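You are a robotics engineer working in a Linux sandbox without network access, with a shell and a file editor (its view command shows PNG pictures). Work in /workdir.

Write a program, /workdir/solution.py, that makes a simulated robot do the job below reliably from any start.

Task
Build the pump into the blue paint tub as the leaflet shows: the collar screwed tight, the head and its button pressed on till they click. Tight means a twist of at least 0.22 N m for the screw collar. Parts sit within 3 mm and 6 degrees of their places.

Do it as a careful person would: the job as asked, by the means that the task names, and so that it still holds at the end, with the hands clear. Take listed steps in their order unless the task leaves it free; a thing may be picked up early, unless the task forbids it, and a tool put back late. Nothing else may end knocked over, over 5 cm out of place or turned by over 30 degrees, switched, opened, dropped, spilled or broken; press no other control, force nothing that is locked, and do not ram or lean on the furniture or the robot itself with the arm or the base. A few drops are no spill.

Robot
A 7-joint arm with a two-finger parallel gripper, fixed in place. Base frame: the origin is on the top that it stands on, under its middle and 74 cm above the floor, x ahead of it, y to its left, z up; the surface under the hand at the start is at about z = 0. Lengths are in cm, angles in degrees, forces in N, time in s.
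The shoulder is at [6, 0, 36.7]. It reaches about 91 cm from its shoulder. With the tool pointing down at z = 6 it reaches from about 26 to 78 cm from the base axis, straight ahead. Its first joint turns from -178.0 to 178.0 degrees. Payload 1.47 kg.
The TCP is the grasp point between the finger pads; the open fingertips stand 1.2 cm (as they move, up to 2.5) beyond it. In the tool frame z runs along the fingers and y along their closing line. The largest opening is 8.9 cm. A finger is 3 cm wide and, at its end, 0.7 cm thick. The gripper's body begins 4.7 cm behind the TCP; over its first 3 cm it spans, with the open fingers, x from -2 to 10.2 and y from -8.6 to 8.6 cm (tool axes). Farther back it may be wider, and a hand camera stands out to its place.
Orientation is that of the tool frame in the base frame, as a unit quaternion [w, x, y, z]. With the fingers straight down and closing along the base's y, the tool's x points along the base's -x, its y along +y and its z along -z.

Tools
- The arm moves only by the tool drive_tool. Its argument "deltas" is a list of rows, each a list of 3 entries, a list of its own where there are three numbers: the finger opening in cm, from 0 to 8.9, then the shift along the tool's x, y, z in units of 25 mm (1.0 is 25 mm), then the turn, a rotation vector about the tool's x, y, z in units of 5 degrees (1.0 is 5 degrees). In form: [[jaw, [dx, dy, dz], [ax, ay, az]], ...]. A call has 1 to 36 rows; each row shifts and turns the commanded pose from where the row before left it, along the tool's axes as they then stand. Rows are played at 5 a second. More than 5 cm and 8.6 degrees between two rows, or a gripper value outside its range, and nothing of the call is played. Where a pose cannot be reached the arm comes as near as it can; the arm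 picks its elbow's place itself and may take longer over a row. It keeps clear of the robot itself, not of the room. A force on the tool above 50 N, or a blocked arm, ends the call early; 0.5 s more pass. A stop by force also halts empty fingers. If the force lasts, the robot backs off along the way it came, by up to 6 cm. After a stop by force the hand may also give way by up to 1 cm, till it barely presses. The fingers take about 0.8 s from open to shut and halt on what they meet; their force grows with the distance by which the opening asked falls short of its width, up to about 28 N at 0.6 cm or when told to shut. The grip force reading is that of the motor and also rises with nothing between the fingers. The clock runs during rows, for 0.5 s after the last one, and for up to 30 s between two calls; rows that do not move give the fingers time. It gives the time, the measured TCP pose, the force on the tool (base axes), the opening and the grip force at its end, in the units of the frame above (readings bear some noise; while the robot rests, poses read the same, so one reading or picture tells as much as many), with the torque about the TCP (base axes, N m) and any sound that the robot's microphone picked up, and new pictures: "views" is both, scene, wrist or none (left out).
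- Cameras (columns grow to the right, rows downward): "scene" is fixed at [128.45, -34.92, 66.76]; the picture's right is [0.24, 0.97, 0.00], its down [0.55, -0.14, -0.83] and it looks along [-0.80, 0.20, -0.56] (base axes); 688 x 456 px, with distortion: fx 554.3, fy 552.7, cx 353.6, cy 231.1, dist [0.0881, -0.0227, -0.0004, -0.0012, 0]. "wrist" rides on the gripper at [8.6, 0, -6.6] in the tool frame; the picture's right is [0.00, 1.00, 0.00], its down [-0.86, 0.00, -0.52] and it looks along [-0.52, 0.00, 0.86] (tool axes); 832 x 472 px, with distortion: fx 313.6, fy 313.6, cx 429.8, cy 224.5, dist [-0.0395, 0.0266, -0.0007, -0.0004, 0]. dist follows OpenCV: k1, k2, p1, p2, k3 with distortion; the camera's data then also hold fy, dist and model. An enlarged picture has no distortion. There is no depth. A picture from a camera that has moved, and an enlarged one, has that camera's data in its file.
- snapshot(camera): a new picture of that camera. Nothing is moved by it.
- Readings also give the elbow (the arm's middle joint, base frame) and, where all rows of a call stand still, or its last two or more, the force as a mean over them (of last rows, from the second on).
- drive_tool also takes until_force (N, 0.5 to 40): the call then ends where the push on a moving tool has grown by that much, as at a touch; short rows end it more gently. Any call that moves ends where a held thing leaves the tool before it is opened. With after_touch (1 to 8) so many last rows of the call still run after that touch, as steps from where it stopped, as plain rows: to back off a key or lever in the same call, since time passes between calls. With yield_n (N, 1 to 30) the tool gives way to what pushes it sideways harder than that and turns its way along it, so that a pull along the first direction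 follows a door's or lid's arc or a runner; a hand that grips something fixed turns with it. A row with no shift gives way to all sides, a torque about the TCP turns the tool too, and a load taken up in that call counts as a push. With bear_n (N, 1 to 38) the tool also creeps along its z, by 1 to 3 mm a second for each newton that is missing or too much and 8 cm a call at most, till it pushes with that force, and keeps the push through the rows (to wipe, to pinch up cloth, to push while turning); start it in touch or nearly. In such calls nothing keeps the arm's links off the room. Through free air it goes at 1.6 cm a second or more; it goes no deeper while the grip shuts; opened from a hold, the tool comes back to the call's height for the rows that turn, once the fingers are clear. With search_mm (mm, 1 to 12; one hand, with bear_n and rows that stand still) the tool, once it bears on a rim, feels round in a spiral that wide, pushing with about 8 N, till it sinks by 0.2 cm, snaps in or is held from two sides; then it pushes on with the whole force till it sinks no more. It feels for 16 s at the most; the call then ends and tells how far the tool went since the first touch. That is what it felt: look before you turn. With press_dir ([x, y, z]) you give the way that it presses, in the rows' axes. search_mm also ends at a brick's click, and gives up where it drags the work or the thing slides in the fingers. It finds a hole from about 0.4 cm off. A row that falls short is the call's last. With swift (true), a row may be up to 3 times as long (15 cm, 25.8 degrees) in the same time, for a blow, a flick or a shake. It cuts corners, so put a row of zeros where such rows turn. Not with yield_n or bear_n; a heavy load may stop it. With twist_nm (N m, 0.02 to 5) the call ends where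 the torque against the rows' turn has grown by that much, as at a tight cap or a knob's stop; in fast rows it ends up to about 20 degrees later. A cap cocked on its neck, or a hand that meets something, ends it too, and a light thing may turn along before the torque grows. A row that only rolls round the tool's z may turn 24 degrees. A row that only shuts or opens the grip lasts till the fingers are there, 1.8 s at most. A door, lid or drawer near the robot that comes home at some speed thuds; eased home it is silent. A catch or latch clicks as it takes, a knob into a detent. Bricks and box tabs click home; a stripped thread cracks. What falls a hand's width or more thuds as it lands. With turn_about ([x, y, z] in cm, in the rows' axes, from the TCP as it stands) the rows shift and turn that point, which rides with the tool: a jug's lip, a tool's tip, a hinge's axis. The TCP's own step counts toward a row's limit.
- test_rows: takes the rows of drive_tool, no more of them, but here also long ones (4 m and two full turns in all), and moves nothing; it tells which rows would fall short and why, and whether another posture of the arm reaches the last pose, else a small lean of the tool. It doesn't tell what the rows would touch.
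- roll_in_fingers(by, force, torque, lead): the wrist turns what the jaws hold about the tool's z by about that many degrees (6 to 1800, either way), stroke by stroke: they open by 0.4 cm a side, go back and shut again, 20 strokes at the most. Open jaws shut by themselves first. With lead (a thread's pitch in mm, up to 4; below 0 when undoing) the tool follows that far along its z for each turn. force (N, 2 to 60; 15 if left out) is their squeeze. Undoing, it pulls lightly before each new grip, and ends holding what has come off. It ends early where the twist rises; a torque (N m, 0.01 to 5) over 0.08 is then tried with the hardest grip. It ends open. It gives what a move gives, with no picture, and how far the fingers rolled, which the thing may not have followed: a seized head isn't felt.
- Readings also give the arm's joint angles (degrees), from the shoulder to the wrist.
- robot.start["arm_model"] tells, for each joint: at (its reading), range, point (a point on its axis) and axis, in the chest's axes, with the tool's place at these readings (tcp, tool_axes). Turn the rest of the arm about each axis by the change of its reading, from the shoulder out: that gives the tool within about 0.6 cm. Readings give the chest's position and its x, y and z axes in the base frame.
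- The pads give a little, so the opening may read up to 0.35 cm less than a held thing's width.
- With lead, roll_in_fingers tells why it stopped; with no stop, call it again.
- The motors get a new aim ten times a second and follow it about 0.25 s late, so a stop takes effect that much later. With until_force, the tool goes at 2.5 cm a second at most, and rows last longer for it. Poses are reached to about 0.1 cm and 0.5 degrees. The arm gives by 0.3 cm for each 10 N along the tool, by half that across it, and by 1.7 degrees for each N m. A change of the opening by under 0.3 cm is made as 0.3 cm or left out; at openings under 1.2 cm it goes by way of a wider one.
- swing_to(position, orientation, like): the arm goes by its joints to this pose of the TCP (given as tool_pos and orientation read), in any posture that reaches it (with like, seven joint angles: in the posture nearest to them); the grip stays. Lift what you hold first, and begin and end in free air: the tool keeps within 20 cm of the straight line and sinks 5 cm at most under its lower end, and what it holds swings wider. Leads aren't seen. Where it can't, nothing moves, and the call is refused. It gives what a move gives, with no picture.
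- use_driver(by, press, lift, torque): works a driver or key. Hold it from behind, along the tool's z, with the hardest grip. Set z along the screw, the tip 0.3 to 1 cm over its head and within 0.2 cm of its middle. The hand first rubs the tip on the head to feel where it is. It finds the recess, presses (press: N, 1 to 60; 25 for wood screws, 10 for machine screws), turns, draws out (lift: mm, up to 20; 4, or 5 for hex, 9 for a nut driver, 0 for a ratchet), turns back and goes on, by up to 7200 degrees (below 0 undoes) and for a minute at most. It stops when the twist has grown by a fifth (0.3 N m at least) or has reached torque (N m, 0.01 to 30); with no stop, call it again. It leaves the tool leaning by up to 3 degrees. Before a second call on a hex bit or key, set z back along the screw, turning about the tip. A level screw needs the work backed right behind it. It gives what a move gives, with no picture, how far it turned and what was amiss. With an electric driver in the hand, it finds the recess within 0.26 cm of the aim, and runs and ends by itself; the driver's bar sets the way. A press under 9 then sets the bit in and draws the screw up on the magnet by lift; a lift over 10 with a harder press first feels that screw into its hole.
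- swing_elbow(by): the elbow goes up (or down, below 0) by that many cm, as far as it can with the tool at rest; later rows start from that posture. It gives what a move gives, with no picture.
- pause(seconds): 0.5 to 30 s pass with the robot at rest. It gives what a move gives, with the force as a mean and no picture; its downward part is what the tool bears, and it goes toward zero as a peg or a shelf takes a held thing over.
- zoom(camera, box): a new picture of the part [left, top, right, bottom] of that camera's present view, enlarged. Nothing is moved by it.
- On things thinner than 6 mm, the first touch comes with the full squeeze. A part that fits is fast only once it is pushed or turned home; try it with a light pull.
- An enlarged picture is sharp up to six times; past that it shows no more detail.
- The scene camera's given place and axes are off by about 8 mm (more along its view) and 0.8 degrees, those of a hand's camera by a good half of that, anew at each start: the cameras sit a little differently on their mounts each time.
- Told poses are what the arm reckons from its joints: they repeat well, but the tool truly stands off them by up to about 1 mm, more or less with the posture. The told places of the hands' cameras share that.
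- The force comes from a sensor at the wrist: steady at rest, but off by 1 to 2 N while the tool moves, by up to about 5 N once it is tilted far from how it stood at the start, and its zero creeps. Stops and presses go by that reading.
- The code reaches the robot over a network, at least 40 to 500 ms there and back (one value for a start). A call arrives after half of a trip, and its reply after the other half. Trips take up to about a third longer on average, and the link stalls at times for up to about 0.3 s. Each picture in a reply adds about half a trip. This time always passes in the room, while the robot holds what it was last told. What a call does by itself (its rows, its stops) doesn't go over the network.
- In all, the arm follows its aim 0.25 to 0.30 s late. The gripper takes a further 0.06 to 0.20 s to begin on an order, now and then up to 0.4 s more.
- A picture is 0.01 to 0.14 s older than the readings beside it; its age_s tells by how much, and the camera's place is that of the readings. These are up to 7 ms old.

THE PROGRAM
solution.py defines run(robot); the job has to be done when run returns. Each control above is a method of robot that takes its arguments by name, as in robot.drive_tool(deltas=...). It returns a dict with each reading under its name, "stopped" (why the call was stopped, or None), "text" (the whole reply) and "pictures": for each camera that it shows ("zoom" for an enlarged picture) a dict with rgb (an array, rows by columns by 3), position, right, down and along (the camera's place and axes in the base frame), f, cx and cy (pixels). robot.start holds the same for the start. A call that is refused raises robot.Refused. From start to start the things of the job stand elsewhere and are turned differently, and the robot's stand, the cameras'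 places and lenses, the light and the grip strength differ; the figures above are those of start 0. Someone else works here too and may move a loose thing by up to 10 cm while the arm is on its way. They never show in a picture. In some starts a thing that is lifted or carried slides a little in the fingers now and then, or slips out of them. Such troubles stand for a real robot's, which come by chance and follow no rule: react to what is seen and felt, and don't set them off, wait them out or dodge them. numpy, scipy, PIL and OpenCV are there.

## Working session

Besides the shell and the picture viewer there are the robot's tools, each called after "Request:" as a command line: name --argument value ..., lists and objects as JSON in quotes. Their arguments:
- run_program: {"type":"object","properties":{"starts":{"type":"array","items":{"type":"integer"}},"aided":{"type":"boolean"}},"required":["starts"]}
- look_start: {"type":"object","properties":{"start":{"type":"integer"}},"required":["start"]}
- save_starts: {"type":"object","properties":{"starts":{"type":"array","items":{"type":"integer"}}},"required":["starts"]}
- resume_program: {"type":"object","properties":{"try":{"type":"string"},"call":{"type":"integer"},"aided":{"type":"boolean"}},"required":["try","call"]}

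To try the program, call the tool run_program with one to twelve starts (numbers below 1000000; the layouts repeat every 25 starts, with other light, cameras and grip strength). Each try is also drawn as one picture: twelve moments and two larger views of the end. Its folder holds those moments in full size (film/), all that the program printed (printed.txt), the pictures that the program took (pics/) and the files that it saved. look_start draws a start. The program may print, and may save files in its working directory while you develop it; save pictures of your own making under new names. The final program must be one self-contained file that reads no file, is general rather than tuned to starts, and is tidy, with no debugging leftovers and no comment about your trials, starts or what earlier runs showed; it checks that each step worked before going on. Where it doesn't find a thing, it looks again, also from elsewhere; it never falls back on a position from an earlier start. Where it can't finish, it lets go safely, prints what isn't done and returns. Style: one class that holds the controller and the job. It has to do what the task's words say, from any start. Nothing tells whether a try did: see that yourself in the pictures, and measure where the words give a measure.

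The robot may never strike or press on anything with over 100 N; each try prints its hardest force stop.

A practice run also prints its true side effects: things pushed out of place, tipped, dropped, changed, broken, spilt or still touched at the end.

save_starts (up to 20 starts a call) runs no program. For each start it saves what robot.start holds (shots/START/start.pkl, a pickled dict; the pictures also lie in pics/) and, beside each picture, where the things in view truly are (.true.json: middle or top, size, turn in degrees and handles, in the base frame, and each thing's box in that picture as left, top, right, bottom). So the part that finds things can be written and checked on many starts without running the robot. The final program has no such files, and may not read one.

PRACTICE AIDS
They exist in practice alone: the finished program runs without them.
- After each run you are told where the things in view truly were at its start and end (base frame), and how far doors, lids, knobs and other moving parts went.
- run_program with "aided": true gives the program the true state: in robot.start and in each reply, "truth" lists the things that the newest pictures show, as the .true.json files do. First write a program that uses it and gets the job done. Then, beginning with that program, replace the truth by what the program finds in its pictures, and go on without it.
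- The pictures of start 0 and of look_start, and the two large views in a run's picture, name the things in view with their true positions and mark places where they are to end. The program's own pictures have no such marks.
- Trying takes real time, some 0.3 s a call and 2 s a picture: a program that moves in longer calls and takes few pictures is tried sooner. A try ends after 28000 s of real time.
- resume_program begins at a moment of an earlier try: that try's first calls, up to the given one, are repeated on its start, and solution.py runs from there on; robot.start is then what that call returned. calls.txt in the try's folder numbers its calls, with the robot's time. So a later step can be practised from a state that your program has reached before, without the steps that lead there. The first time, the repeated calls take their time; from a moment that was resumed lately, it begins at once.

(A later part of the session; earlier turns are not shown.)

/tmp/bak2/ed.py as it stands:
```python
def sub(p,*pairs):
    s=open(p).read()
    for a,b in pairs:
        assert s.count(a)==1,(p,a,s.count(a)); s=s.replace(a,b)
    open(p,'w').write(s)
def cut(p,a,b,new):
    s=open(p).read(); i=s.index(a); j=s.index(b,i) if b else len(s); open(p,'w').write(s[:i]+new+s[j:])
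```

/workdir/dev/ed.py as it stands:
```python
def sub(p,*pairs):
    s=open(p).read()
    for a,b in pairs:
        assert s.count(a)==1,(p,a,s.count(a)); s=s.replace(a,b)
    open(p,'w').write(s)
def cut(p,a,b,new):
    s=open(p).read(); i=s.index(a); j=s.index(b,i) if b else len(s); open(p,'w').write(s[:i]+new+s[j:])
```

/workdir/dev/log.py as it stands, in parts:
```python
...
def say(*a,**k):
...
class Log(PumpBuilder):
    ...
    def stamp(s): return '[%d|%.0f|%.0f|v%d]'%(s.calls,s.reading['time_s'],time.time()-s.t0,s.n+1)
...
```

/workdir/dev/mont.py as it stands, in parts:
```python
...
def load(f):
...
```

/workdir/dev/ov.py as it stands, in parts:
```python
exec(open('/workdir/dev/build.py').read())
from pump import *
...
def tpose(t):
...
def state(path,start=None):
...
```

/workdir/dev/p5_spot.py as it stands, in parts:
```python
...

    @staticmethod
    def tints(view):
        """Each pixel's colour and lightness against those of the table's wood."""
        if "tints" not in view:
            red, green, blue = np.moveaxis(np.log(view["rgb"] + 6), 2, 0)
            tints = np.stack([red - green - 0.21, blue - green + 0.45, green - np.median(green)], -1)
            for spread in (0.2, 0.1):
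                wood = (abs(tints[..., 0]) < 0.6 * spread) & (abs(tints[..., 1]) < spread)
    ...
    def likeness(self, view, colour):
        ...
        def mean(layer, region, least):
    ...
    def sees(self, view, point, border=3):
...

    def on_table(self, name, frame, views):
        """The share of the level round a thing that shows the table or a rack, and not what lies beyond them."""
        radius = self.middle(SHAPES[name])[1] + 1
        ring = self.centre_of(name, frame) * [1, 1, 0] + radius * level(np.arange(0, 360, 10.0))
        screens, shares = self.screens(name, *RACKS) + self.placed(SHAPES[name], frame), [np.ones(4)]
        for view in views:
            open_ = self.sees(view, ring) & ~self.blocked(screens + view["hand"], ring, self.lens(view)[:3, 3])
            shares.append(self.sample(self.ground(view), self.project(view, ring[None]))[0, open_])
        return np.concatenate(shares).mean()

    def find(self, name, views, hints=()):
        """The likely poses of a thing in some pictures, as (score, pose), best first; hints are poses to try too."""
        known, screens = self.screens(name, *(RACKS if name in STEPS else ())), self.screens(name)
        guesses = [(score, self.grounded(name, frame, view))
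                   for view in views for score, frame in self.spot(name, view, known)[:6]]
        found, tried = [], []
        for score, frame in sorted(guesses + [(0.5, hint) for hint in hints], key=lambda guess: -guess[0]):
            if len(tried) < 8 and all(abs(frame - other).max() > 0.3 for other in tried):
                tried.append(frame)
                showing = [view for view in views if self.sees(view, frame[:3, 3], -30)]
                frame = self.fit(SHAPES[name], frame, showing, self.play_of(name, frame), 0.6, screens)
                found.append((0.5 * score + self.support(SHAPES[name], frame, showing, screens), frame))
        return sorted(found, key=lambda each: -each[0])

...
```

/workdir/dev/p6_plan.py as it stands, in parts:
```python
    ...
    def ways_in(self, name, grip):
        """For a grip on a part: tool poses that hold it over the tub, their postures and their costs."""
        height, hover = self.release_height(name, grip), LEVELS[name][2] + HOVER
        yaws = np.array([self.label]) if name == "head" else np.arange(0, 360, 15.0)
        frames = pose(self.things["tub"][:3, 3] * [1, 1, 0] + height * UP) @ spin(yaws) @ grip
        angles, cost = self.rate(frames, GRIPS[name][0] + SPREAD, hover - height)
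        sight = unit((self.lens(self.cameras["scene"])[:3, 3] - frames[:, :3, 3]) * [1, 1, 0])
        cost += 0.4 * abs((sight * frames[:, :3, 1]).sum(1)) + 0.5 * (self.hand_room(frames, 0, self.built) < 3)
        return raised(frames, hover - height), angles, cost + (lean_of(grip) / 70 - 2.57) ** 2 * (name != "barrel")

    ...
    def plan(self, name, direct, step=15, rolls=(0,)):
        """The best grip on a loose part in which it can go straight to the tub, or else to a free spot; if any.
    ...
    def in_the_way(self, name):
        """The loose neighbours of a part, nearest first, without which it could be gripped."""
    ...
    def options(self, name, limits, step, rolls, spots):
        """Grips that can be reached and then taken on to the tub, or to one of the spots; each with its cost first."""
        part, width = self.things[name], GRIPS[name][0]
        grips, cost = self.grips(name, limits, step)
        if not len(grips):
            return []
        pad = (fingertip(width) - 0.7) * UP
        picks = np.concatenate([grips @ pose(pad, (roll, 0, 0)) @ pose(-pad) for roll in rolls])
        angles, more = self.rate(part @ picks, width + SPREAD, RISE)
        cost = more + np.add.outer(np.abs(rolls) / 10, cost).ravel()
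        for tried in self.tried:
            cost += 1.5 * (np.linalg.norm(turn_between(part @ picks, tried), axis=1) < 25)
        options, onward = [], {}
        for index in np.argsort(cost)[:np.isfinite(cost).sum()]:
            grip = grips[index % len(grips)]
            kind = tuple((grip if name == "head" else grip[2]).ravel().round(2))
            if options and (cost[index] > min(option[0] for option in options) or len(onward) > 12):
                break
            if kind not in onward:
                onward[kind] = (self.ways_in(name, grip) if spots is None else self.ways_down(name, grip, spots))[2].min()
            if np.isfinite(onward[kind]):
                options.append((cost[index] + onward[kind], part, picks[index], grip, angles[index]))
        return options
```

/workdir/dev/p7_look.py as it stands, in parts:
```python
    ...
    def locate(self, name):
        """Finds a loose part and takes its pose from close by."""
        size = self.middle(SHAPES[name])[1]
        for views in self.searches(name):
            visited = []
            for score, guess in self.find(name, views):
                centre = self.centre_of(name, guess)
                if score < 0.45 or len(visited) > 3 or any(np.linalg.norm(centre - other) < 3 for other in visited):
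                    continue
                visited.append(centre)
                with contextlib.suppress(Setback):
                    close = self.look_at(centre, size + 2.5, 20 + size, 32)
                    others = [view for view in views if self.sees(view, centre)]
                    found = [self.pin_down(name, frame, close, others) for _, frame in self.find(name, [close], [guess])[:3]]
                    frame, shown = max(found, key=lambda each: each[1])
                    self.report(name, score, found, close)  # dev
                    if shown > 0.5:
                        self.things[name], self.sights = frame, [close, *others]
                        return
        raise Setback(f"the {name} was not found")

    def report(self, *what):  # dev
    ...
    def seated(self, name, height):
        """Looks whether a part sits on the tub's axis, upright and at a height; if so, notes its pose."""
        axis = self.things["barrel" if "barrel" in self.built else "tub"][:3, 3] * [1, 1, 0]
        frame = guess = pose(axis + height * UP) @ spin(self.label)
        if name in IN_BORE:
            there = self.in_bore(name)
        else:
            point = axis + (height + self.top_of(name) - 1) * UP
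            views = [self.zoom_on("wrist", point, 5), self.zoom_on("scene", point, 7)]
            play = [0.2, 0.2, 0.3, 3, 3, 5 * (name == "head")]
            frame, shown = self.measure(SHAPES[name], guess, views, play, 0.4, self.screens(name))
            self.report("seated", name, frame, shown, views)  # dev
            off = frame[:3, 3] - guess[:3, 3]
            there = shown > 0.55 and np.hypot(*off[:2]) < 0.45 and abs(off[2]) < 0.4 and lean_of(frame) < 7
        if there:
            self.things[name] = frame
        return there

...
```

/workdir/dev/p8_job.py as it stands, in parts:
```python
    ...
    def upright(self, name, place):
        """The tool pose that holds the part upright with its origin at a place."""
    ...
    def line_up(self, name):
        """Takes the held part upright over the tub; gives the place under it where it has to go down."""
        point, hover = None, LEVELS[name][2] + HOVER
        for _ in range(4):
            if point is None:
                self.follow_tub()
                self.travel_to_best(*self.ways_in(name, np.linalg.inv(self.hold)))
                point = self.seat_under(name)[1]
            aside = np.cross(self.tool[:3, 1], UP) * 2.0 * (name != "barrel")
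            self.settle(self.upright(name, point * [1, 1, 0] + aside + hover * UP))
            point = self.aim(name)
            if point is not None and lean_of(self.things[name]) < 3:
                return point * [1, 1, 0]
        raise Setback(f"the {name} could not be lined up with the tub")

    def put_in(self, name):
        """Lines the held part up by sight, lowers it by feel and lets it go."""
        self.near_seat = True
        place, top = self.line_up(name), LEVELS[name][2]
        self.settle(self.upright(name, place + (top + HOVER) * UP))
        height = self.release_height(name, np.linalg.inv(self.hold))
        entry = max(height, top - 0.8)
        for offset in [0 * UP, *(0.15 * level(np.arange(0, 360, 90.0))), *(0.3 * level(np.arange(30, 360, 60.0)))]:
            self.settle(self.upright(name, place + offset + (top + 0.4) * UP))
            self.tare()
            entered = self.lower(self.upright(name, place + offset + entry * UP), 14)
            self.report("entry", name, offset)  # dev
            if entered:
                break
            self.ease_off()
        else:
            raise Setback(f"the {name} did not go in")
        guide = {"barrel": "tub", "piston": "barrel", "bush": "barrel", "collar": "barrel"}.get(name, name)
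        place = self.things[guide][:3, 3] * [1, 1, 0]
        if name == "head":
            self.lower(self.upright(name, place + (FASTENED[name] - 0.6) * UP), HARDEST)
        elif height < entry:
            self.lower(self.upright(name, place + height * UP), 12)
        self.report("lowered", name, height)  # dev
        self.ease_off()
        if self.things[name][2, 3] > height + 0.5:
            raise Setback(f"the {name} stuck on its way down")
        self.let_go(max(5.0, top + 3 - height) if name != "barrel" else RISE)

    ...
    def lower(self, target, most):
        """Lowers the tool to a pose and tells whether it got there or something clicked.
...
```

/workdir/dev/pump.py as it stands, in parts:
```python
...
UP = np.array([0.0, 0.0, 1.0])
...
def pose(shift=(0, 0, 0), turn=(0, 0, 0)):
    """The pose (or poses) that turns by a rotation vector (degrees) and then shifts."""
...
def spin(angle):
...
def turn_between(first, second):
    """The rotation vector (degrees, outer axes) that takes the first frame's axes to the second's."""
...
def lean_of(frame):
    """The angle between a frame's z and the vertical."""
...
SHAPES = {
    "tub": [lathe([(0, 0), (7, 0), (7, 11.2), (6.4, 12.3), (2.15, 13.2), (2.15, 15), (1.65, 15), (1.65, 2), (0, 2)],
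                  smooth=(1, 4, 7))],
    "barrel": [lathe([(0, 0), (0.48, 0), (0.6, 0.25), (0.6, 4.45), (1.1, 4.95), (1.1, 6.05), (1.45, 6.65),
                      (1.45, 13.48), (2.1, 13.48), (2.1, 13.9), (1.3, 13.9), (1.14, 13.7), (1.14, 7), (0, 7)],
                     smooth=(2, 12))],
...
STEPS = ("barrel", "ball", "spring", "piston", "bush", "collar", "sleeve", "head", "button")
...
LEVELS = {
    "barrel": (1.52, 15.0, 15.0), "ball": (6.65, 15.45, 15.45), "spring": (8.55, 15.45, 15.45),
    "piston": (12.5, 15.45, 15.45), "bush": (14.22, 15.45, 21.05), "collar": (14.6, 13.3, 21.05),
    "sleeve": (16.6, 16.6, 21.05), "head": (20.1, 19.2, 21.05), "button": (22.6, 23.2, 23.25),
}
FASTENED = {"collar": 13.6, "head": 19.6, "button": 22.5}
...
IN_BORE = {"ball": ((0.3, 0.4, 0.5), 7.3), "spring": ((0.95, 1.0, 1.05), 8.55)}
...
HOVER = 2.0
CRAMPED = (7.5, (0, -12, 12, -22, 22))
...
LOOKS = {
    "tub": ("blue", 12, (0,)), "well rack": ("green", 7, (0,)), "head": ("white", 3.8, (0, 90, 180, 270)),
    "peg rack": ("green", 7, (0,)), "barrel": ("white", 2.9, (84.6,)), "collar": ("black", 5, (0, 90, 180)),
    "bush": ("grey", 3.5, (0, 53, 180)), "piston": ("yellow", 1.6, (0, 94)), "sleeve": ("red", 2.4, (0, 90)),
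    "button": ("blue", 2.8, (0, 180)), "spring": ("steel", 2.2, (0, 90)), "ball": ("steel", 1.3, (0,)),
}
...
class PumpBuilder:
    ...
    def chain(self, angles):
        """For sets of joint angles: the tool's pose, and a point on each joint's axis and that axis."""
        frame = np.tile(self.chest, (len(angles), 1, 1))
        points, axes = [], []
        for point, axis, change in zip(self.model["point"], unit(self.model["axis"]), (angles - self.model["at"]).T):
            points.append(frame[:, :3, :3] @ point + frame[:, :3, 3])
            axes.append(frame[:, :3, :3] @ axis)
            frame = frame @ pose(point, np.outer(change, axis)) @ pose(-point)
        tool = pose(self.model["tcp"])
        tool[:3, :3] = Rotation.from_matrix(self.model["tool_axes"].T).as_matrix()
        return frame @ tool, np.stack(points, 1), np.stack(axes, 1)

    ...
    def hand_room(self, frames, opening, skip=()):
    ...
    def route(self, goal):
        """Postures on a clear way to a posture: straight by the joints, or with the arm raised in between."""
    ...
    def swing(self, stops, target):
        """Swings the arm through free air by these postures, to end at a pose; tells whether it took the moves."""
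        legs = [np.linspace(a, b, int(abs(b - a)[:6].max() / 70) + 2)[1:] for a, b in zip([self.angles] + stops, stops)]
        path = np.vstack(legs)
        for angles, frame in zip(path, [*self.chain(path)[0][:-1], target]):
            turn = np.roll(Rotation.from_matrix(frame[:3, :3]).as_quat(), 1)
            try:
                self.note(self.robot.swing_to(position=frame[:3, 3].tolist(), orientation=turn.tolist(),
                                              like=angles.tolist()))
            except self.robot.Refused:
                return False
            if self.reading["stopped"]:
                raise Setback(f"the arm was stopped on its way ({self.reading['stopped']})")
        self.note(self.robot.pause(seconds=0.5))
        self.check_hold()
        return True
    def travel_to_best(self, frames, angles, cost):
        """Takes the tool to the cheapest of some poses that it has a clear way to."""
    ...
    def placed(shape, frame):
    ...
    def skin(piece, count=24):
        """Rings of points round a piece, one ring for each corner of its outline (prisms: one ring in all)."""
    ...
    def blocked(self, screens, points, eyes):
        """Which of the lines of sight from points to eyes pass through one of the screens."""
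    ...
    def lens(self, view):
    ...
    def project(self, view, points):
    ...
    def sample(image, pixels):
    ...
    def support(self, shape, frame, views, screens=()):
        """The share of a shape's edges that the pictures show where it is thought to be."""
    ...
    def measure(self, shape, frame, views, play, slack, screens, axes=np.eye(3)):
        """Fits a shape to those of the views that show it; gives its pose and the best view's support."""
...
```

```bash
cd /workdir/dev; cat > /tmp/e.py <<'E'
import sys; sys.path.insert(0,'/workdir/dev')
from ed import *
sub('p5_spot.py',('''    def on_table(self, name, frame, views):
        """The share of the level round a thing that shows the table or a rack, and not what lies beyond them."""''',
'''    def doubt(self, name, frame, views):
        """How much of the level round a thing shows neither the table nor a rack, as beyond the table's edge."""'''),
('''        return np.concatenate(shares).mean()
''','''        return max(0.0, 0.9 - np.concatenate(shares).mean()) * (name in STEPS)
'''),
('''                found.append((0.5 * score + self.support(SHAPES[name], frame, showing, screens), frame))
''','''                shown = self.support(SHAPES[name], frame, showing, screens)
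                found.append((0.5 * score + shown - 1.2 * self.doubt(name, frame, showing), frame))
'''))
sub('p7_look.py',('                    if shown > 0.5:\n                        self.things[name], self.sights','                    if shown > 0.5 + 0.5 * self.doubt(name, frame, [close]):\n                        self.things[name], self.sights'),
('''        frame = guess = pose(axis + height * UP) @ spin(self.label)
''','''        frame = guess = pose(axis + (height + self.things["tub"][2, 3]) * UP) @ spin(self.label)
'''),
('''abs(off[2]) < 0.4 and lean_of(frame) < 7''','''-0.4 < off[2] < 0.5 and lean_of(frame) < 7'''))
sub('p6_plan.py',('''        cost += 0.4 * abs((sight * frames[:, :3, 1]).sum(1)) + 0.5 * (self.hand_room(frames, 0, self.built) < 3)
''','''        _, across, behind = np.einsum("ni,nij->jn", -sight, frames[:, :3, :3])
        cost += 0.4 * abs(across) + 1.5 * np.maximum(behind - 0.3, 0) + np.maximum(-frames[:, 2, 0], 0)
        cost += 0.5 * (self.hand_room(frames, 0, self.built) < 3)
'''),
('''        for tried in self.tried:
            cost += 1.5 * (np.linalg.norm(turn_between(part @ picks, tried), axis=1) < 25)
''','''        cost += 1.5 * self.repeats(part @ picks, self.tried)
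'''),
('''    @staticmethod
    def release_height''','''    @staticmethod
    def repeats(frames, tried):
        """For each tool pose, how many of those tried before are turned much like it."""
        return sum(np.linalg.norm(turn_between(frames, each), axis=1) < 25 for each in tried)

    @staticmethod
    def release_height'''))
sub('p8_job.py',('''        point, hover = None, LEVELS[name][2] + HOVER
''','''        point, hover, tried = None, LEVELS[name][2] + HOVER, []
'''),
('''                self.travel_to_best(*self.ways_in(name, np.linalg.inv(self.hold)))
''','''                frames, angles, cost = self.ways_in(name, np.linalg.inv(self.hold))
                self.travel_to_best(frames, angles, cost + 3 * self.repeats(frames, tried))
                tried.append(self.tool)
'''),
('''            entered = self.lower(self.upright(name, place + offset + entry * UP), 14)
            self.report("entry", name, offset)  # dev
            if entered:
''','''            self.lower(self.upright(name, place + offset + entry * UP), 14)
            self.report("entry", name, offset)  # dev
            if self.clicked or self.things[name][2, 3] < entry + 0.3:
'''))
E
python /tmp/e.py; cat > t23.py <<'E'
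from ov import *
b,V,T=state('/workdir/runs/017_start27/v004_plan_barrel.pkl')
b.overviews=state('/workdir/runs/017_start27/v001_survey.pkl')[1]
b.reading={'gripper_width':8.8}
for a in ((True,),(False,),(True,*CRAMPED),(False,*CRAMPED)):
    t=time.time(); p=b.plan('barrel',*a); print(a[0],len(a),p and (p[2][:3,3],180-lean_of(p[2])),time.time()-t)
t=time.time(); print(list(b.in_the_way('barrel')),time.time()-t)
for s,f in((32,'v004_plan_barrel'),(34,'v004_plan_barrel'),(28,'v004_plan_barrel')):
    b,V,T=state(f'/workdir/runs/017_start{s}/{f}.pkl'); p=b.plan('barrel',True); fr,a,c=b.ways_in('barrel',p[2]); i=c.argmin()
    print(s,p[2][:3,3],'camera up',fr[i][2,0].round(2),'z',fr[i][:3,2],np.sort(c)[:4])
b,V,T=state('/workdir/runs/017_start28/v006_noway.pkl')
f,a,c=pickle.load(open('/workdir/runs/017_start28/v006_noway_goals.pkl','rb'))
t=time.time(); print(np.round(b.route(a[c.argmin()])),time.time()-t)
E
OMP_NUM_THREADS=1 python t23.py
```

```text
True 1 None 0.15595197677612305
False 1 (array([0.  , 1.56, 6.39]), np.float64(99.99999999999999)) 2.6907870769500732
True 3 None 0.5121762752532959
False 3 (array([0.  , 1.56, 6.39]), np.float64(99.99999999999999)) 2.871596336364746
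['spring', 'piston', 'bush'] 6.9307310581207275
32 [ 0.    1.56 11.76] camera up -0.98 z [ 0.7  -0.7  -0.17] [1.88 2.08 2.1  2.1 ]
34 [0.   0.98 9.7 ] camera up 1.0 z [ 0.87 -0.5  -0.  ] [1.73 1.8  1.89 2.02]
28 [ 0.    0.76 11.61] camera up 0.98 z [-0.   -0.98 -0.17] [1.06 1.08 1.14 1.29]
[[  78.   29.    0.  113.    2.   43.   10.]
 [  78.    7.    0.  113.    2.   65.   10.]
 [   5.   45.    0.   65.   45.  135. -141.]
 [   5.   55.    0.   65.   45.  128. -141.]] 0.428450345993042
```

```bash
cd /workdir/dev; cat > drop.py <<'E'
from log import *
import zlib
class Drop(Log):
    """Forces drops: each listed part is let go once, at a random moment of its carry."""
    parts=('spring','piston','bush','collar','sleeve','head','button','barrel')
    def __init__(s,robot):
        super().__init__(robot); s.rg=np.random.default_rng(zlib.crc32(repr(robot.start['joint angles']).encode())+SEED); s.todo={}
        for n in s.parts: s.todo[n]=s.rg.choice(['lift','swing','over'],p=[.25,.35,.4])
        s.swings=0
    def before(s,k,kw):
        if not s.held or s.held not in s.todo: s.swings=0; return
        how=s.todo[s.held]; s.swings+=k=='swing_to'
        if how=='lift' and k=='swing_to' or how=='swing' and (s.swings==2 or k=='pause' and s.swings) or how=='over' and k=='zoom' and s.swings and kw['camera']=='wrist':
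            say(s.stamp(),'FORCED DROP',s.held,how,s.things[s.held][:3,3].round()); del s.todo[s.held]
            r=s.robot.r; z=[[0,0,0],[0,0,0]]
            r.drive_tool(deltas=[[min(8.9,s.width+2),*z]]*3); r.drive_tool(deltas=[[0,*z]]*3); s.calls+=2
SEED=0
def run(robot):
    import log; log.run(robot,Drop)
E
cat > ../solution.py <<'E'
import sys; sys.path.insert(0,'/workdir/dev')
from drop import run
E
python -c "import drop"
```

```text
(no output)
```

Request:
run_program --starts '[27,6,7,8,11,12]' --aided true

```text
start 27: the program ran to its end; ended at 1785 s after 1204 calls; force stops 0; side effects: pp collar on the floor; picture: runs/018_start27/film.png
truly, at the start (base frame, cm): blue paint tub middle [44.3, 24.0, 7.5], turned 4.0 degrees; pump barrel middle [48.5, 41.0, 1.5], turned 93.0 degrees; valve ball middle [31.3, 19.2, 0.7], turned 38.0 degrees; pump spring middle [51.4, 37.4, 2.0], turned 47.0 degrees; pump piston middle [37.2, 36.6, 4.3], turned -3.0 degrees; guide bush middle [63.1, 28.1, 1.8], turned -33.0 degrees; lock sleeve middle [56.6, 14.5, 1.3], turned 171.0 degrees; screw collar middle [18.9, 11.2, 1.5], turned -15.0 degrees; pump head middle [71.1, 33.4, 5.6], turned 76.0 degrees; blue button middle [13.4, 45.8, 0.9], turned 41.0 degrees; leaflet middle [44.2, 55.7, 13.3], turned 1.0 degrees; well rack middle [23.0, 31.0, 2.4], turned 0.0 degrees; peg rack middle [66.0, 26.4, 2.7], turned -14.0 degrees
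truly, at the end (base frame, cm): blue paint tub middle [44.3, 24.0, 7.5], turned 4.0 degrees; pump barrel middle [44.2, 23.9, 8.5], turned 65.0 degrees; pump piston middle [44.2, 23.9, 16.8], turned -69.0 degrees; guide bush middle [44.2, 24.0, 15.2], turned -16.0 degrees; lock sleeve middle [56.6, 14.5, 1.3], turned 171.0 degrees; pump head middle [71.1, 33.4, 5.6], turned 76.0 degrees; blue button middle [13.4, 45.8, 0.9], turned 41.0 degrees
[61|121|172|v6] setback: the barrel slipped in the fingers or out of them
[105|196|247|v13] setback: the barrel is no longer where it was
[220|353|389|v30] setback: the spring slipped in the fingers or out of them
[500|719|940|v44] setback: the piston did not go in
[575|825|1040|v54] setback: the bush slipped in the fingers or out of them
[620|882|1097|v61] setback: the bush can't be gripped where it lies
[717|1024|1248|v75] setback: the collar was not seen in the fingers
[822|1172|1378|v86] setback: the collar was not found
[901|1298|1476|v88] setback: the collar was not found
[980|1428|1593|v90] setback: the collar was not found
[1059|1556|1708|v92] setback: the collar was not found
[1138|1685|1824|v94] setback: the collar was not found
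[1203|1785|1918|v95] setback: the collar was not found
[1203|1785|1918|v95] ['the collar is not built in', 'the sleeve is not built in', 'the head is not built in', 'the button is not built in']

start 6: the program ran to its end; ended at 663 s after 465 calls; force stops 0; side effects: none; picture: runs/018_start6/film.png
truly, at the start (base frame, cm): blue paint tub middle [53.6, 15.9, 7.5], turned 153.0 degrees; pump barrel middle [46.9, 40.1, 1.5], turned 69.0 degrees; valve ball middle [38.7, 3.0, 0.7], turned -45.0 degrees; pump spring middle [57.2, 32.9, 2.0], turned -49.0 degrees; pump piston middle [21.5, 39.8, 4.3], turned -50.0 degrees; guide bush middle [39.7, 31.2, 1.0], turned -39.0 degrees; lock sleeve middle [65.4, 2.7, 1.3], turned 118.0 degrees; screw collar middle [9.8, 24.4, 1.5], turned -160.0 degrees; pump head middle [78.3, 37.5, 5.6], turned 71.0 degrees; blue button middle [35.7, 14.7, 0.9], turned 94.0 degrees
truly, at the end (base frame, cm): blue paint tub middle [53.6, 15.9, 7.5], turned 153.0 degrees; pump barrel middle [4.0, 37.7, 1.4], turned -19.0 degrees; pump spring middle [56.2, 34.2, 2.0], turned -41.0 degrees; pump piston middle [21.5, 39.8, 4.3], turned -50.0 degrees; guide bush middle [39.7, 31.2, 1.0], turned -39.0 degrees; lock sleeve middle [65.4, 2.7, 1.3], turned 118.0 degrees; screw collar middle [9.8, 24.4, 1.5], turned -160.0 degrees; pump head middle [78.3, 37.5, 5.6], turned 71.0 degrees; blue button middle [35.7, 14.7, 0.9], turned 94.0 degrees; well rack middle [28.0, 31.0, 2.4], turned 0.0 degrees; leaflet middle [44.6, 57.3, 13.3], turned 0.0 degrees
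[60|116|159|v6] setback: the barrel slipped in the fingers or out of them
[124|193|231|v16] setback: the ball is not seen in its place
[211|297|318|v29] setback: the ball is not seen in its place
[304|418|442|v44] setback: the ball could not be lined up with the tub
[374|516|538|v55] setback: the ball could not be lined up with the tub
[409|577|585|v62] setback: the ball is no longer where it was
[433|613|616|v68] setback: the ball is no longer where it was
[464|659|659|v74] setback: the fingers met something beside the ball
[465|663|662|v74] ['the ball is not built in', 'the spring is not built in', 'the piston is not built in', 'the bush is not built in', 'the collar is not built in', 'the sleeve is not built in', 'the head is not built in', 'the button is not built in']

start 7: the program ran to its end; ended at 1175 s after 623 calls; force stops 0; side effects: pp barrel on the floor; picture: runs/018_start7/film.png
truly, at the start (base frame, cm): blue paint tub middle [41.1, 12.5, 7.5], turned 84.0 degrees; pump barrel middle [35.8, 31.0, 1.5], turned 9.0 degrees; valve ball middle [24.7, 32.1, 0.7], turned 91.0 degrees; pump spring middle [52.6, 16.7, 2.0], turned 103.0 degrees; pump piston middle [8.9, 43.0, 4.3], turned -109.0 degrees; guide bush middle [67.6, 23.6, 1.0], turned 59.0 degrees; lock sleeve middle [71.4, 32.0, 1.3], turned -164.0 degrees; screw collar middle [2.0, 36.1, 1.5], turned 74.0 degrees; pump head middle [61.2, 39.0, 5.6], turned 90.0 degrees; blue button middle [24.9, 20.6, 0.9], turned 88.0 degrees
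truly, at the end (base frame, cm): blue paint tub middle [41.1, 12.5, 7.5], turned 84.0 degrees; pump barrel middle [46.0, -102.6, -72.5], turned 171.0 degrees; pump spring middle [52.6, 16.4, 2.0], turned 105.0 degrees; pump piston middle [8.9, 43.0, 4.3], turned -109.0 degrees; guide bush middle [67.6, 23.6, 1.0], turned 59.0 degrees; lock sleeve middle [71.4, 32.0, 1.3], turned -164.0 degrees; screw collar middle [2.0, 36.1, 1.5], turned 74.0 degrees; pump head middle [61.2, 39.0, 5.6], turned 90.0 degrees; blue button middle [24.9, 20.6, 0.9], turned 88.0 degrees; peg rack middle [58.0, 31.0, 2.7], turned 0.0 degrees
[73|164|207|v7] setback: the barrel slipped in the fingers or out of them
[138|259|287|v18] setback: the ball is not seen in its place
[251|465|447|v28] setback: the ball was not found
[274|506|480|v32] setback: the ball is not between the fingers as it should be
[365|681|600|v38] setback: the ball was not found
[442|816|712|v42] setback: the ball was not found
[537|1004|852|v49] setback: the ball was not found
[622|1174|951|v52] setback: the ball was not found
[622|1174|951|v52] ['the ball is not built in', 'the spring is not built in', 'the piston is not built in', 'the bush is not built in', 'the collar is not built in', 'the sleeve is not built in', 'the head is not built in', 'the button is not built in']

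start 8: the program ran to its end; ended at 1308 s after 866 calls; force stops 0; side effects: pp bush on the floor; picture: runs/018_start8/film.png
truly, at the start (base frame, cm): blue paint tub middle [57.1, -16.8, 7.5], turned 38.0 degrees; pump barrel middle [37.3, -5.3, 2.3], turned -10.0 degrees; valve ball middle [27.6, 3.1, 0.7], turned -41.0 degrees; pump spring middle [70.3, -25.2, 2.8], turned 26.0 degrees; pump piston middle [35.0, 16.6, 4.3], turned 88.0 degrees; guide bush middle [73.2, -36.5, 1.0], turned -25.0 degrees; lock sleeve middle [61.1, -5.1, 1.3], turned 73.0 degrees; screw collar middle [40.9, -14.7, 1.5], turned -37.0 degrees; pump head middle [76.2, -23.2, 5.6], turned 47.0 degrees; blue button middle [54.2, -0.6, 0.9], turned 57.0 degrees; well rack middle [41.7, 2.1, 2.4], turned -45.0 degrees; leaflet middle [75.5, 4.7, 13.3], turned -43.0 degrees
truly, at the end (base frame, cm): blue paint tub middle [57.1, -16.8, 7.5], turned 38.0 degrees; pump barrel middle [57.1, -16.8, 8.5], turned 69.0 degrees; pump piston middle [57.1, -16.8, 16.8], turned 47.0 degrees; lock sleeve middle [61.1, -5.1, 1.3], turned 73.0 degrees; screw collar middle [40.5, -15.0, 1.5], turned -33.0 degrees; pump head middle [76.2, -23.2, 5.6], turned 47.0 degrees; blue button middle [54.2, -0.6, 0.9], turned 57.0 degrees
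[70|128|173|v7] setback: the barrel slipped in the fingers or out of them
[213|312|352|v29] setback: the spring was not seen in the fingers
[310|450|482|v42] setback: the piston slipped in the fingers or out of them
[403|567|577|v56] setback: the bush slipped in the fingers or out of them
[494|704|692|v60] setback: the bush was not found
[565|825|795|v61] setback: the bush was not found
[643|954|885|v63] setback: the bush was not found
[714|1072|969|v64] setback: the bush was not found
[785|1186|1066|v65] setback: the bush was not found
[857|1308|1167|v66] setback: the bush was not found
[857|1308|1167|v66] ['the bush is not built in', 'the collar is not built in', 'the sleeve is not built in', 'the head is not built in', 'the button is not built in']

start 11: the program ran to its end; ended at 1069 s after 676 calls; force stops 0; side effects: none; picture: runs/018_start11/film.png
truly, at the start (base frame, cm): blue paint tub middle [62.2, -8.8, 7.5], turned 44.0 degrees; pump barrel middle [28.0, 6.3, 1.5], turned -27.0 degrees; valve ball middle [47.0, 27.7, 0.7], turned 27.0 degrees; pump spring middle [56.8, -23.6, 2.0], turned -52.0 degrees; pump piston middle [32.4, -13.6, 4.3], turned -92.0 degrees; guide bush middle [72.7, -40.2, 1.0], turned -64.0 degrees; lock sleeve middle [47.5, -9.9, 1.3], turned -15.0 degrees; screw collar middle [45.5, 1.5, 1.5], turned 54.0 degrees; pump head middle [76.3, -25.2, 5.6], turned 34.0 degrees; blue button middle [42.1, 21.7, 0.9], turned -35.0 degrees; well rack middle [38.2, 5.7, 2.4], turned -45.0 degrees
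truly, at the end (base frame, cm): blue paint tub middle [62.2, -8.8, 7.5], turned 44.0 degrees; pump barrel middle [27.7, 6.6, 1.5], turned -25.0 degrees; pump piston middle [32.4, -13.6, 4.3], turned -92.0 degrees; guide bush middle [72.7, -40.2, 1.0], turned -64.0 degrees; lock sleeve middle [47.5, -9.9, 1.3], turned -15.0 degrees; screw collar middle [45.5, 1.5, 1.5], turned 54.0 degrees; pump head middle [76.3, -25.2, 5.6], turned 34.0 degrees; blue button middle [42.1, 21.7, 0.9], turned -35.0 degrees; well rack middle [38.2, 5.7, 2.4], turned -45.0 degrees; leaflet middle [70.1, 10.9, 13.3], turned -45.0 degrees
[60|127|170|v6] setback: the barrel slipped in the fingers or out of them
[137|229|270|v19] setback: the spring slipped in the fingers or out of them
[242|368|394|v34] setback: the spring is not seen in its place
[336|510|524|v42] setback: the spring was not found
[414|642|617|v47] setback: the spring was not found
[496|780|743|v53] setback: the spring was not found
[588|936|866|v58] setback: the spring was not found
[665|1068|959|v63] setback: the spring was not found
[665|1068|959|v63] ['the spring is not built in', 'the piston is not built in', 'the bush is not built in', 'the collar is not built in', 'the sleeve is not built in', 'the head is not built in', 'the button is not built in']

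start 12: the program ran to its end; ended at 599 s after 369 calls; force stops 0; side effects: none; picture: runs/018_start12/film.png
truly, at the start (base frame, cm): blue paint tub middle [57.8, -6.6, 7.5], turned 137.0 degrees; pump barrel middle [36.4, -8.9, 1.5], turned -21.0 degrees; valve ball middle [27.0, 4.5, 0.7], turned 54.0 degrees; pump spring middle [40.5, -34.3, 2.0], turned -152.0 degrees; pump piston middle [46.1, 0.5, 4.3], turned -133.0 degrees; guide bush middle [78.9, -28.0, 1.0], turned 165.0 degrees; lock sleeve middle [82.4, -21.4, 1.3], turned -22.0 degrees; screw collar middle [45.2, -16.4, 1.5], turned -127.0 degrees; pump head middle [73.4, -15.7, 5.6], turned 49.0 degrees; blue button middle [24.3, -4.9, 0.9], turned 30.0 degrees; well rack middle [38.2, 5.7, 2.4], turned -45.0 degrees
truly, at the end (base frame, cm): blue paint tub middle [57.8, -6.6, 7.5], turned 137.0 degrees; pump barrel middle [57.8, -6.7, 8.5], turned 6.0 degrees; pump spring middle [62.8, 2.0, 1.1], turned 56.0 degrees; pump piston middle [46.1, 0.5, 4.3], turned -133.0 degrees; guide bush middle [78.9, -28.0, 1.0], turned 165.0 degrees; lock sleeve middle [82.4, -21.4, 1.3], turned -22.0 degrees; screw collar middle [45.3, -16.4, 1.5], turned -127.0 degrees; pump head middle [73.4, -15.7, 5.6], turned 49.0 degrees; blue button middle [24.3, -4.9, 0.9], turned 30.0 degrees; leaflet middle [78.4, 2.6, 13.3], turned -45.0 degrees; well rack middle [38.2, 5.7, 2.4], turned -45.0 degrees; peg rack middle [65.8, -19.7, 2.7], turned -41.0 degrees
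[58|117|168|v6] setback: the barrel slipped in the fingers or out of them
[84|155|214|v11] setback: the barrel was not seen in the fingers
[230|353|402|v33] setback: the spring slipped in the fingers or out of them
[328|516|545|v43] setback: the spring can't be gripped where it lies
[336|534|561|v48] setback: the spring can't be gripped where it lies
[343|547|574|v53] setback: the spring can't be gripped where it lies
[351|564|589|v58] setback: the spring can't be gripped where it lies
[358|577|602|v63] setback: the spring can't be gripped where it lies
[365|591|615|v68] setback: the spring can't be gripped where it lies
[366|599|618|v68] ['the spring is not built in', 'the piston is not built in', 'the bush is not built in', 'the collar is not built in', 'the sleeve is not built in', 'the head is not built in', 'the button is not built in']
```

```bash
cd /workdir/runs; sed -n 4,30p 018_start11/log.txt | cut -c1-170; for s in 6 7; do grep -m3 -A3 'FORCED' 018_start$s/log.txt | head -8| cut -c1-170; grep 'seated barrel' 018_start$s/log.txt; done; grep bore 018_start{6,7,11}/log.txt; python ../dev/mont.py 3 520 1 018_start11/v007_seat_barrel_[01].jpg 018_start11/v0{0,1}*_bore_ball_0.jpg 018_start6/v007_seat_barrel_[01].jpg 018_start7/v00[89]_seat_barrel_1.jpg
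```

```text
    tub err [ 0.08 -0.09 -0.01] lean 0/0
[35|49|111|v2] == barrel
   stack ['scene'] [0.   0.01] 0.81 err [ 0.08 -0.08 -0.01] 
[42|88|139|v3] locate barrel 1.25 ['0.84@84', '0.33@87'] [31.25 12.35  0.71] err [ 0.08 -0.1  -0.12] lean 84/85
   plan barrel direct  lean 100 [0.   1.36 9.99] 0.6s
[46|98|147|v5] pick barrel sup 0.88 d 0.07 err [ 0.12 -0.14 -0.09] lean 85/85 tool lean 15
   stack ['scene'] [0.   0.01] 0.81 err [ 0.08 -0.08 -0.01] 
[54|110|158|v6] FORCED DROP barrel lift [31. 12.  7.]
[60|127|170|v6] !! setback: the barrel slipped in the fingers or out of them
[61|128|171|v6] == barrel
   stack ['scene'] [0.02 0.01] 0.69 err [ 0.1  -0.08 -0.01] 
[64|128|174|v7] seated barrel 0.64 [-0.01  0.04  1.48] err [ 34.59 -15.51   6.93] lean 0/85
[64|128|174|v8] == ball
   stack ['scene'] [0.02 0.01] 0.69 err [ 0.1  -0.08 -0.01] 
[71|140|186|v9] locate ball 0.89 ['0.71@0'] [47.13 27.66 -0.09] err [ 0.13 -0.04 -0.14] lean 0/0
   plan ball direct  lean 0 [-0.95 -0.55  2.75] 0.4s
[76|148|193|v11] pick ball sup 0.75 d 0.02 err [ 0.11 -0.04 -0.12] lean 0/0 tool lean 0
   stack ['scene'] [0.   0.01] 0.63 err [ 0.08 -0.08 -0.01] 
   stack ['wrist', 'scene'] [0.03 0.01] 0.70 err [ 0.11 -0.08 -0.01] 
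[93|170|215|v12] held ball sup ['0.55', '0.57'] err [ 0.06 -0.06 -0.06] lean 0/1 slid [-0.03  0.03 -0.04] [-0. -0. -0.] | barrel err [ 34.57 -15.49   6.94] lean 0/85
   entry [0. 0.] z 15.49 [ 0.  -0.1 -0.2] None
   lowered z 15.49 want 15.45 [ 0.  -0.1 -0.2] None
   heard thud drive_tool
[106|186|229|v13] bore ball sup 0.61 share 0.19
[106|186|229|v14] == spring
   stack ['scene'] [-0.02 -0.  ] 0.64 err [ 0.08 -0.08 -0.01] 
[113|194|239|v15] locate spring 1.02 ['0.82@0', '0.59@94', '0.49@88'] [ 56.93 -23.72  -0.  ] err [ 0.13 -0.12 -0.  ] lean 0/0
[55|108|152|v6] FORCED DROP barrel swing [42. 31. 11.]
[60|116|159|v6] !! setback: the barrel slipped in the fingers or out of them
[61|117|160|v6] == barrel
   stack ['scene'] [-0.01 -0.  ] 0.78 err [-0.07 -0.03  0.05] 
[64|117|163|v7] seated barrel 0.59 [-0.37  0.14  1.29] err [ -5.2  -13.85   6.74] lean 2/85
[68|155|196|v6] FORCED DROP barrel over [41. 13. 17.]
   stack ['wrist', 'scene'] [-0.01  0.  ] 0.79 err [0.09 0.01 0.01] lea
[72|155|204|v6] held barrel sup ['0.34', '0.15'] err [ -3.8  114.19  96.51] lean 15/85 slid [-0.31  0.07  1.36] [  0.2 -15.   -1.2] | tub err [0.09 0.01 0.01] lean 0/0
[73|164|207|v7] !! setback: the barrel slipped in the fingers or out of them
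[77|166|212|v8] seated barrel 0.47 [-0.26  0.03  1.6 ] err [ -4.76 115.09  81.05] lean 3/85
[83|174|220|v9] seated barrel 0.60 [-0.1   0.06  1.5 ] err [ -4.94 115.25  80.95] lean 1/85
018_start6/log.txt:[106|172|213|v13] bore ball sup 0.61 share 0.03
018_start6/log.txt:[115|182|222|v14] bore ball sup 0.62 share 0.03
018_start6/log.txt:[124|193|231|v15] bore ball sup 0.61 share 0.03
018_start6/log.txt:[128|196|235|v17] bore ball sup 0.60 share 0.03
018_start6/log.txt:[135|204|243|v18] bore ball sup 0.60 share 0.03
018_start6/log.txt:[142|212|250|v19] bore ball sup 0.61 share 0.03
018_start6/log.txt:[193|275|301|v26] bore ball sup 0.58 share 0.03
018_start6/log.txt:[202|285|309|v27] bore ball sup 0.58 share 0.03
018_start6/log.txt:[211|297|318|v28] bore ball sup 0.59 share 0.03
018_start6/log.txt:[215|300|322|v30] bore ball sup 0.60 share 0.04
018_start6/log.txt:[222|308|329|v31] bore ball sup 0.60 share 0.03
018_start6/log.txt:[229|317|337|v32] bore ball sup 0.62 share 0.04
018_start7/log.txt:[124|239|273|v15] bore ball sup 0.78 share 0.04
018_start7/log.txt:[131|248|280|v16] bore ball sup 0.75 share 0.04
018_start7/log.txt:[138|259|287|v17] bore ball sup 0.77 share 0.06
018_start7/log.txt:[142|264|290|v19] bore ball sup 0.78 share 0.07
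018_start7/log.txt:[149|273|297|v20] bore ball sup 0.77 share 0.05
018_start7/log.txt:[156|284|303|v21] bore ball sup 0.75 share 0.05
018_start11/log.txt:[106|186|229|v13] bore ball sup 0.61 share 0.19
018_start11/log.txt:[143|238|276|v20] bore spring sup 0.63 share 0.03
018_start11/log.txt:[150|245|281|v21] bore spring sup 0.62 share 0.03
018_start11/log.txt:[157|253|287|v22] bore spring sup 0.64 share 0.04
018_start11/log.txt:[228|353|379|v31] bore spring sup 0.57 share 0.04
018_start11/log.txt:[235|361|387|v32] bore spring sup 0.57 share 0.04
018_start11/log.txt:[242|368|394|v33] bore spring sup 0.55 share 0.04
018_start11/log.txt:[246|371|398|v35] bore spring sup 0.55 share 0.04
018_start11/log.txt:[253|379|405|v36] bore spring sup 0.57 share 0.04
018_start11/log.txt:[260|387|412|v37] bore spring sup 0.57 share 0.04[ WARN:0@0.025] global loadsave.cpp:275 findDecoder imread_('018_start11/v00*_bore_ball_0.jpg'): can't open/read file: check file path/integrity
Traceback (most recent call last):
  File "/workdir/runs/../dev/mont.py", line 16, in <module>
    if __name__=='__main__': mont(sys.argv[4:],int(sys.argv[1]),int(sys.argv[2]),float(sys.argv[3]))
                             ~~~~^^^^^^^^^^^^^^^^^^^^^^^^^^^^^^^^^^^^^^^^^^^^^^^^^^^^^^^^^^^^^^^^^^^
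  File "/workdir/runs/../dev/mont.py", line 9, in mont
    H,W=im.shape[:2]; c=int(W*(1-crop)/2); im=im[:,c:W-c]
        ^^^^^^^^
AttributeError: 'NoneType' object has no attribute 'shape'
```

View /workdir/viz/a.png

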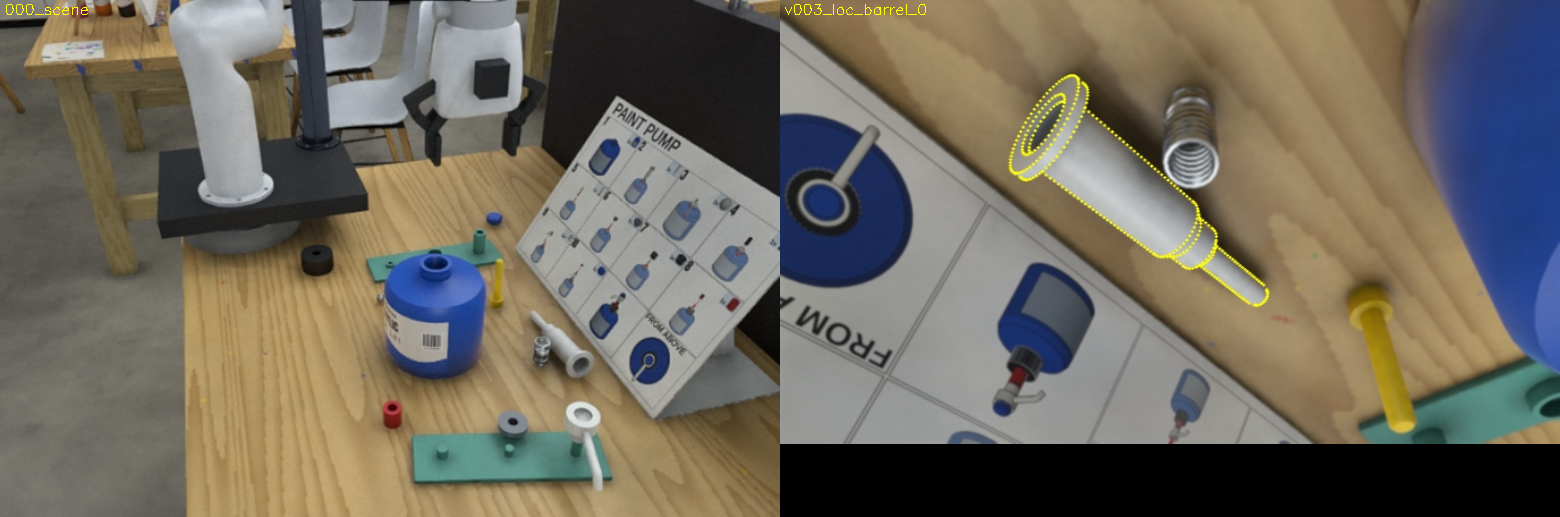

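```bash
cd /workdir/dev; cat > /tmp/e.py <<'E'
import sys; sys.path.insert(0,'/workdir/dev')
from ed import *
sub('p5_spot.py',('''    def find(self, name, views, hints=()):''','''    def coloured(self, name, frame, views):
        """How much of a part's surface, as far as it would show, has the part's colour in the best of the views."""
        shape, shares = self.placed(SHAPES[name], frame), [0.0]
        rings = self.skin(shape[0])
        points = np.vstack([rings[:-1] + k * (rings[1:] - rings[:-1]) for k in (0.3, 0.5, 0.7)]).reshape(-1, 3)
        for view in views:
            screens = [*shape, *self.screens(name), *view["hand"]]
            shown = self.sees(view, points) & ~self.blocked(screens, points, self.lens(view)[:3, 3])
            like = self.sample(self.likeness(view, LOOKS[name][0]), self.project(view, points[None]))[0, shown]
            shares.append(like.sum() / max(len(like), 20))
        return max(shares)

    def find(self, name, views, hints=()):'''))
E
python /tmp/e.py; cat > t28.py <<'E'
from ov import *
import sys,re,collections
res=collections.defaultdict(list)
def test(b,V,n,h):
    axis=b.things["barrel" if "barrel" in b.built else "tub"][:3,3]*[1,1,0]
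    guess=pose(axis+(h+b.things['tub'][2,3])*UP)@spin(b.label)
    F,sh=b.measure(SHAPES[n],guess,V,[0.2,0.2,0.3,3,3,5*(n=='head')],.4,b.screens(n)); off=F[:3,3]-guess[:3,3]
    geo=np.hypot(*off[:2])<.45 and -.4<off[2]<.5 and lean_of(F)<7
    return '%.2f/%.2f%s'%(sh,b.coloured(n,F,V),'' if geo else 'x')
for p in sorted(glob.glob('/workdir/runs/01[78]_*/v*_seat_*.pkl')):
    n=re.search(r'seat_(\w+)\.pkl',p).group(1); b,V,T=state(p); tub=np.array(T['tub']['centre'])
    c=np.array(T[n]['centre']) if n in T else 0*tub; there=np.hypot(*(c-tub)[:2])<(4 if n=='head' else 1) and c[2]>7
    h=tpose(T[n])[2,3] if there and n not in('head','sleeve') else FASTENED.get(n,LEVELS[n][0])
    if not all(np.hypot(*(np.array(T[m]['centre'])-tub)[:2])<4 for m in b.built if m in T and m not in IN_BORE): continue
    res[n,there].append(test(b,V,n,h))
    if there and n!='button':
        b.things[n]=pose(b.things['tub'][:3,3]*[1,1,0]+h*UP)@spin(b.label); b.built.append(n); m=STEPS[STEPS.index(n)+1+2*(n=='barrel')]
        b.things.pop(m,None); res[m,False].append(test(b,V,m,FASTENED.get(m,LEVELS[m][0])))
for k in sorted(res): print(k,*res[k])
E
OMP_NUM_THREADS=1 timeout 570 python t28.py
```

```text
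('barrel', np.False_) 0.64/0.00 0.52/0.00 0.43/0.00 0.52/0.00 0.59/0.00 0.47/0.00 0.60/0.00 0.41/0.00 0.50/0.00 0.48/0.00
('barrel', np.True_) 0.96/0.81 0.92/0.60 0.94/0.84 0.98/0.99 0.95/0.86 0.97/0.99 0.96/0.78 0.94/0.97 0.96/0.98 0.88/0.84
('bush', False) 0.38/0.07x 0.41/0.03 0.39/0.02 0.42/0.09 0.38/0.06 0.41/0.00 0.41/0.09 0.38/0.10 0.36/0.12x 0.38/0.05x 0.35/0.07x 0.35/0.29 0.31/0.01 0.37/0.09 0.26/0.08
('bush', np.True_) 0.95/0.96 0.91/0.94 0.95/0.99 0.91/0.95 0.93/0.97 0.95/0.96 0.93/0.97 0.93/0.99
('button', False) 0.31/0.10 0.29/0.04 0.31/0.00 0.32/0.00 0.31/0.00 0.30/0.00 0.30/0.00 0.29/0.00 0.39/0.00 0.39/0.00 0.26/0.00 0.28/0.00 0.27/0.00 0.26/0.00
('button', np.True_) 0.95/0.94 0.86/0.98 0.80/0.96 0.80/0.93 0.93/0.95 0.82/0.95 0.79/0.87 0.82/0.92 0.87/0.89 0.91/0.90 0.83/0.88 0.90/0.95 0.91/0.95 0.91/0.94 0.89/0.91 0.92/0.94 0.89/0.96 0.85/0.96
('collar', False) 0.27/0.00x 0.22/0.02 0.16/0.01 0.24/0.02x 0.22/0.00 0.24/0.02 0.24/0.00 0.15/0.00 0.15/0.00 0.16/0.00 0.18/0.00 0.22/0.01 0.21/0.00x 0.21/0.01 0.17/0.07 0.15/0.08 0.16/0.00
('collar', np.True_) 0.89/0.93 0.94/0.82 0.83/0.88 0.79/0.79 0.89/0.91 0.88/0.74 0.94/0.85 0.89/0.70 0.91/0.67 0.90/0.75 0.94/0.57 0.93/0.79 0.95/0.93 0.93/0.80
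('head', False) 0.28/0.88 0.32/0.83 0.26/0.00 0.23/0.00x 0.57/0.15 0.24/0.10 0.20/0.02
('head', np.True_) 0.87/1.00 0.87/1.00 0.74/0.94 0.74/0.94 0.95/0.96 0.95/0.96 0.87/0.83 0.87/0.82 0.95/0.95 0.96/0.95 0.96/0.96 0.96/0.96 0.94/0.92 0.94/0.92
('piston', False) 0.13/0.00 0.57/0.00 0.26/0.00 0.24/0.02 0.21/0.00 0.57/0.00 0.33/0.00 0.19/0.00 0.19/0.00 0.25/0.00 0.24/0.00 0.37/0.00 0.15/0.00 0.24/0.00 0.14/0.00 0.30/0.00
('piston', np.True_) 0.94/0.73 0.81/0.75 0.94/0.78 0.91/0.75 0.92/0.45 0.94/0.86 0.87/0.87 0.92/0.50 0.87/0.88
('sleeve', False) 0.27/0.00 0.35/0.00 0.40/0.00x 0.54/0.00x 0.22/0.00 0.25/0.00 0.14/0.00 0.13/0.00 0.16/0.00 0.25/0.00 0.14/0.00 0.13/0.00 0.18/0.00 0.21/0.00x
('sleeve', np.True_) 0.93/0.94 0.72/0.96 0.91/0.97 0.95/0.95 0.94/0.91 0.89/0.95 0.94/0.95
```

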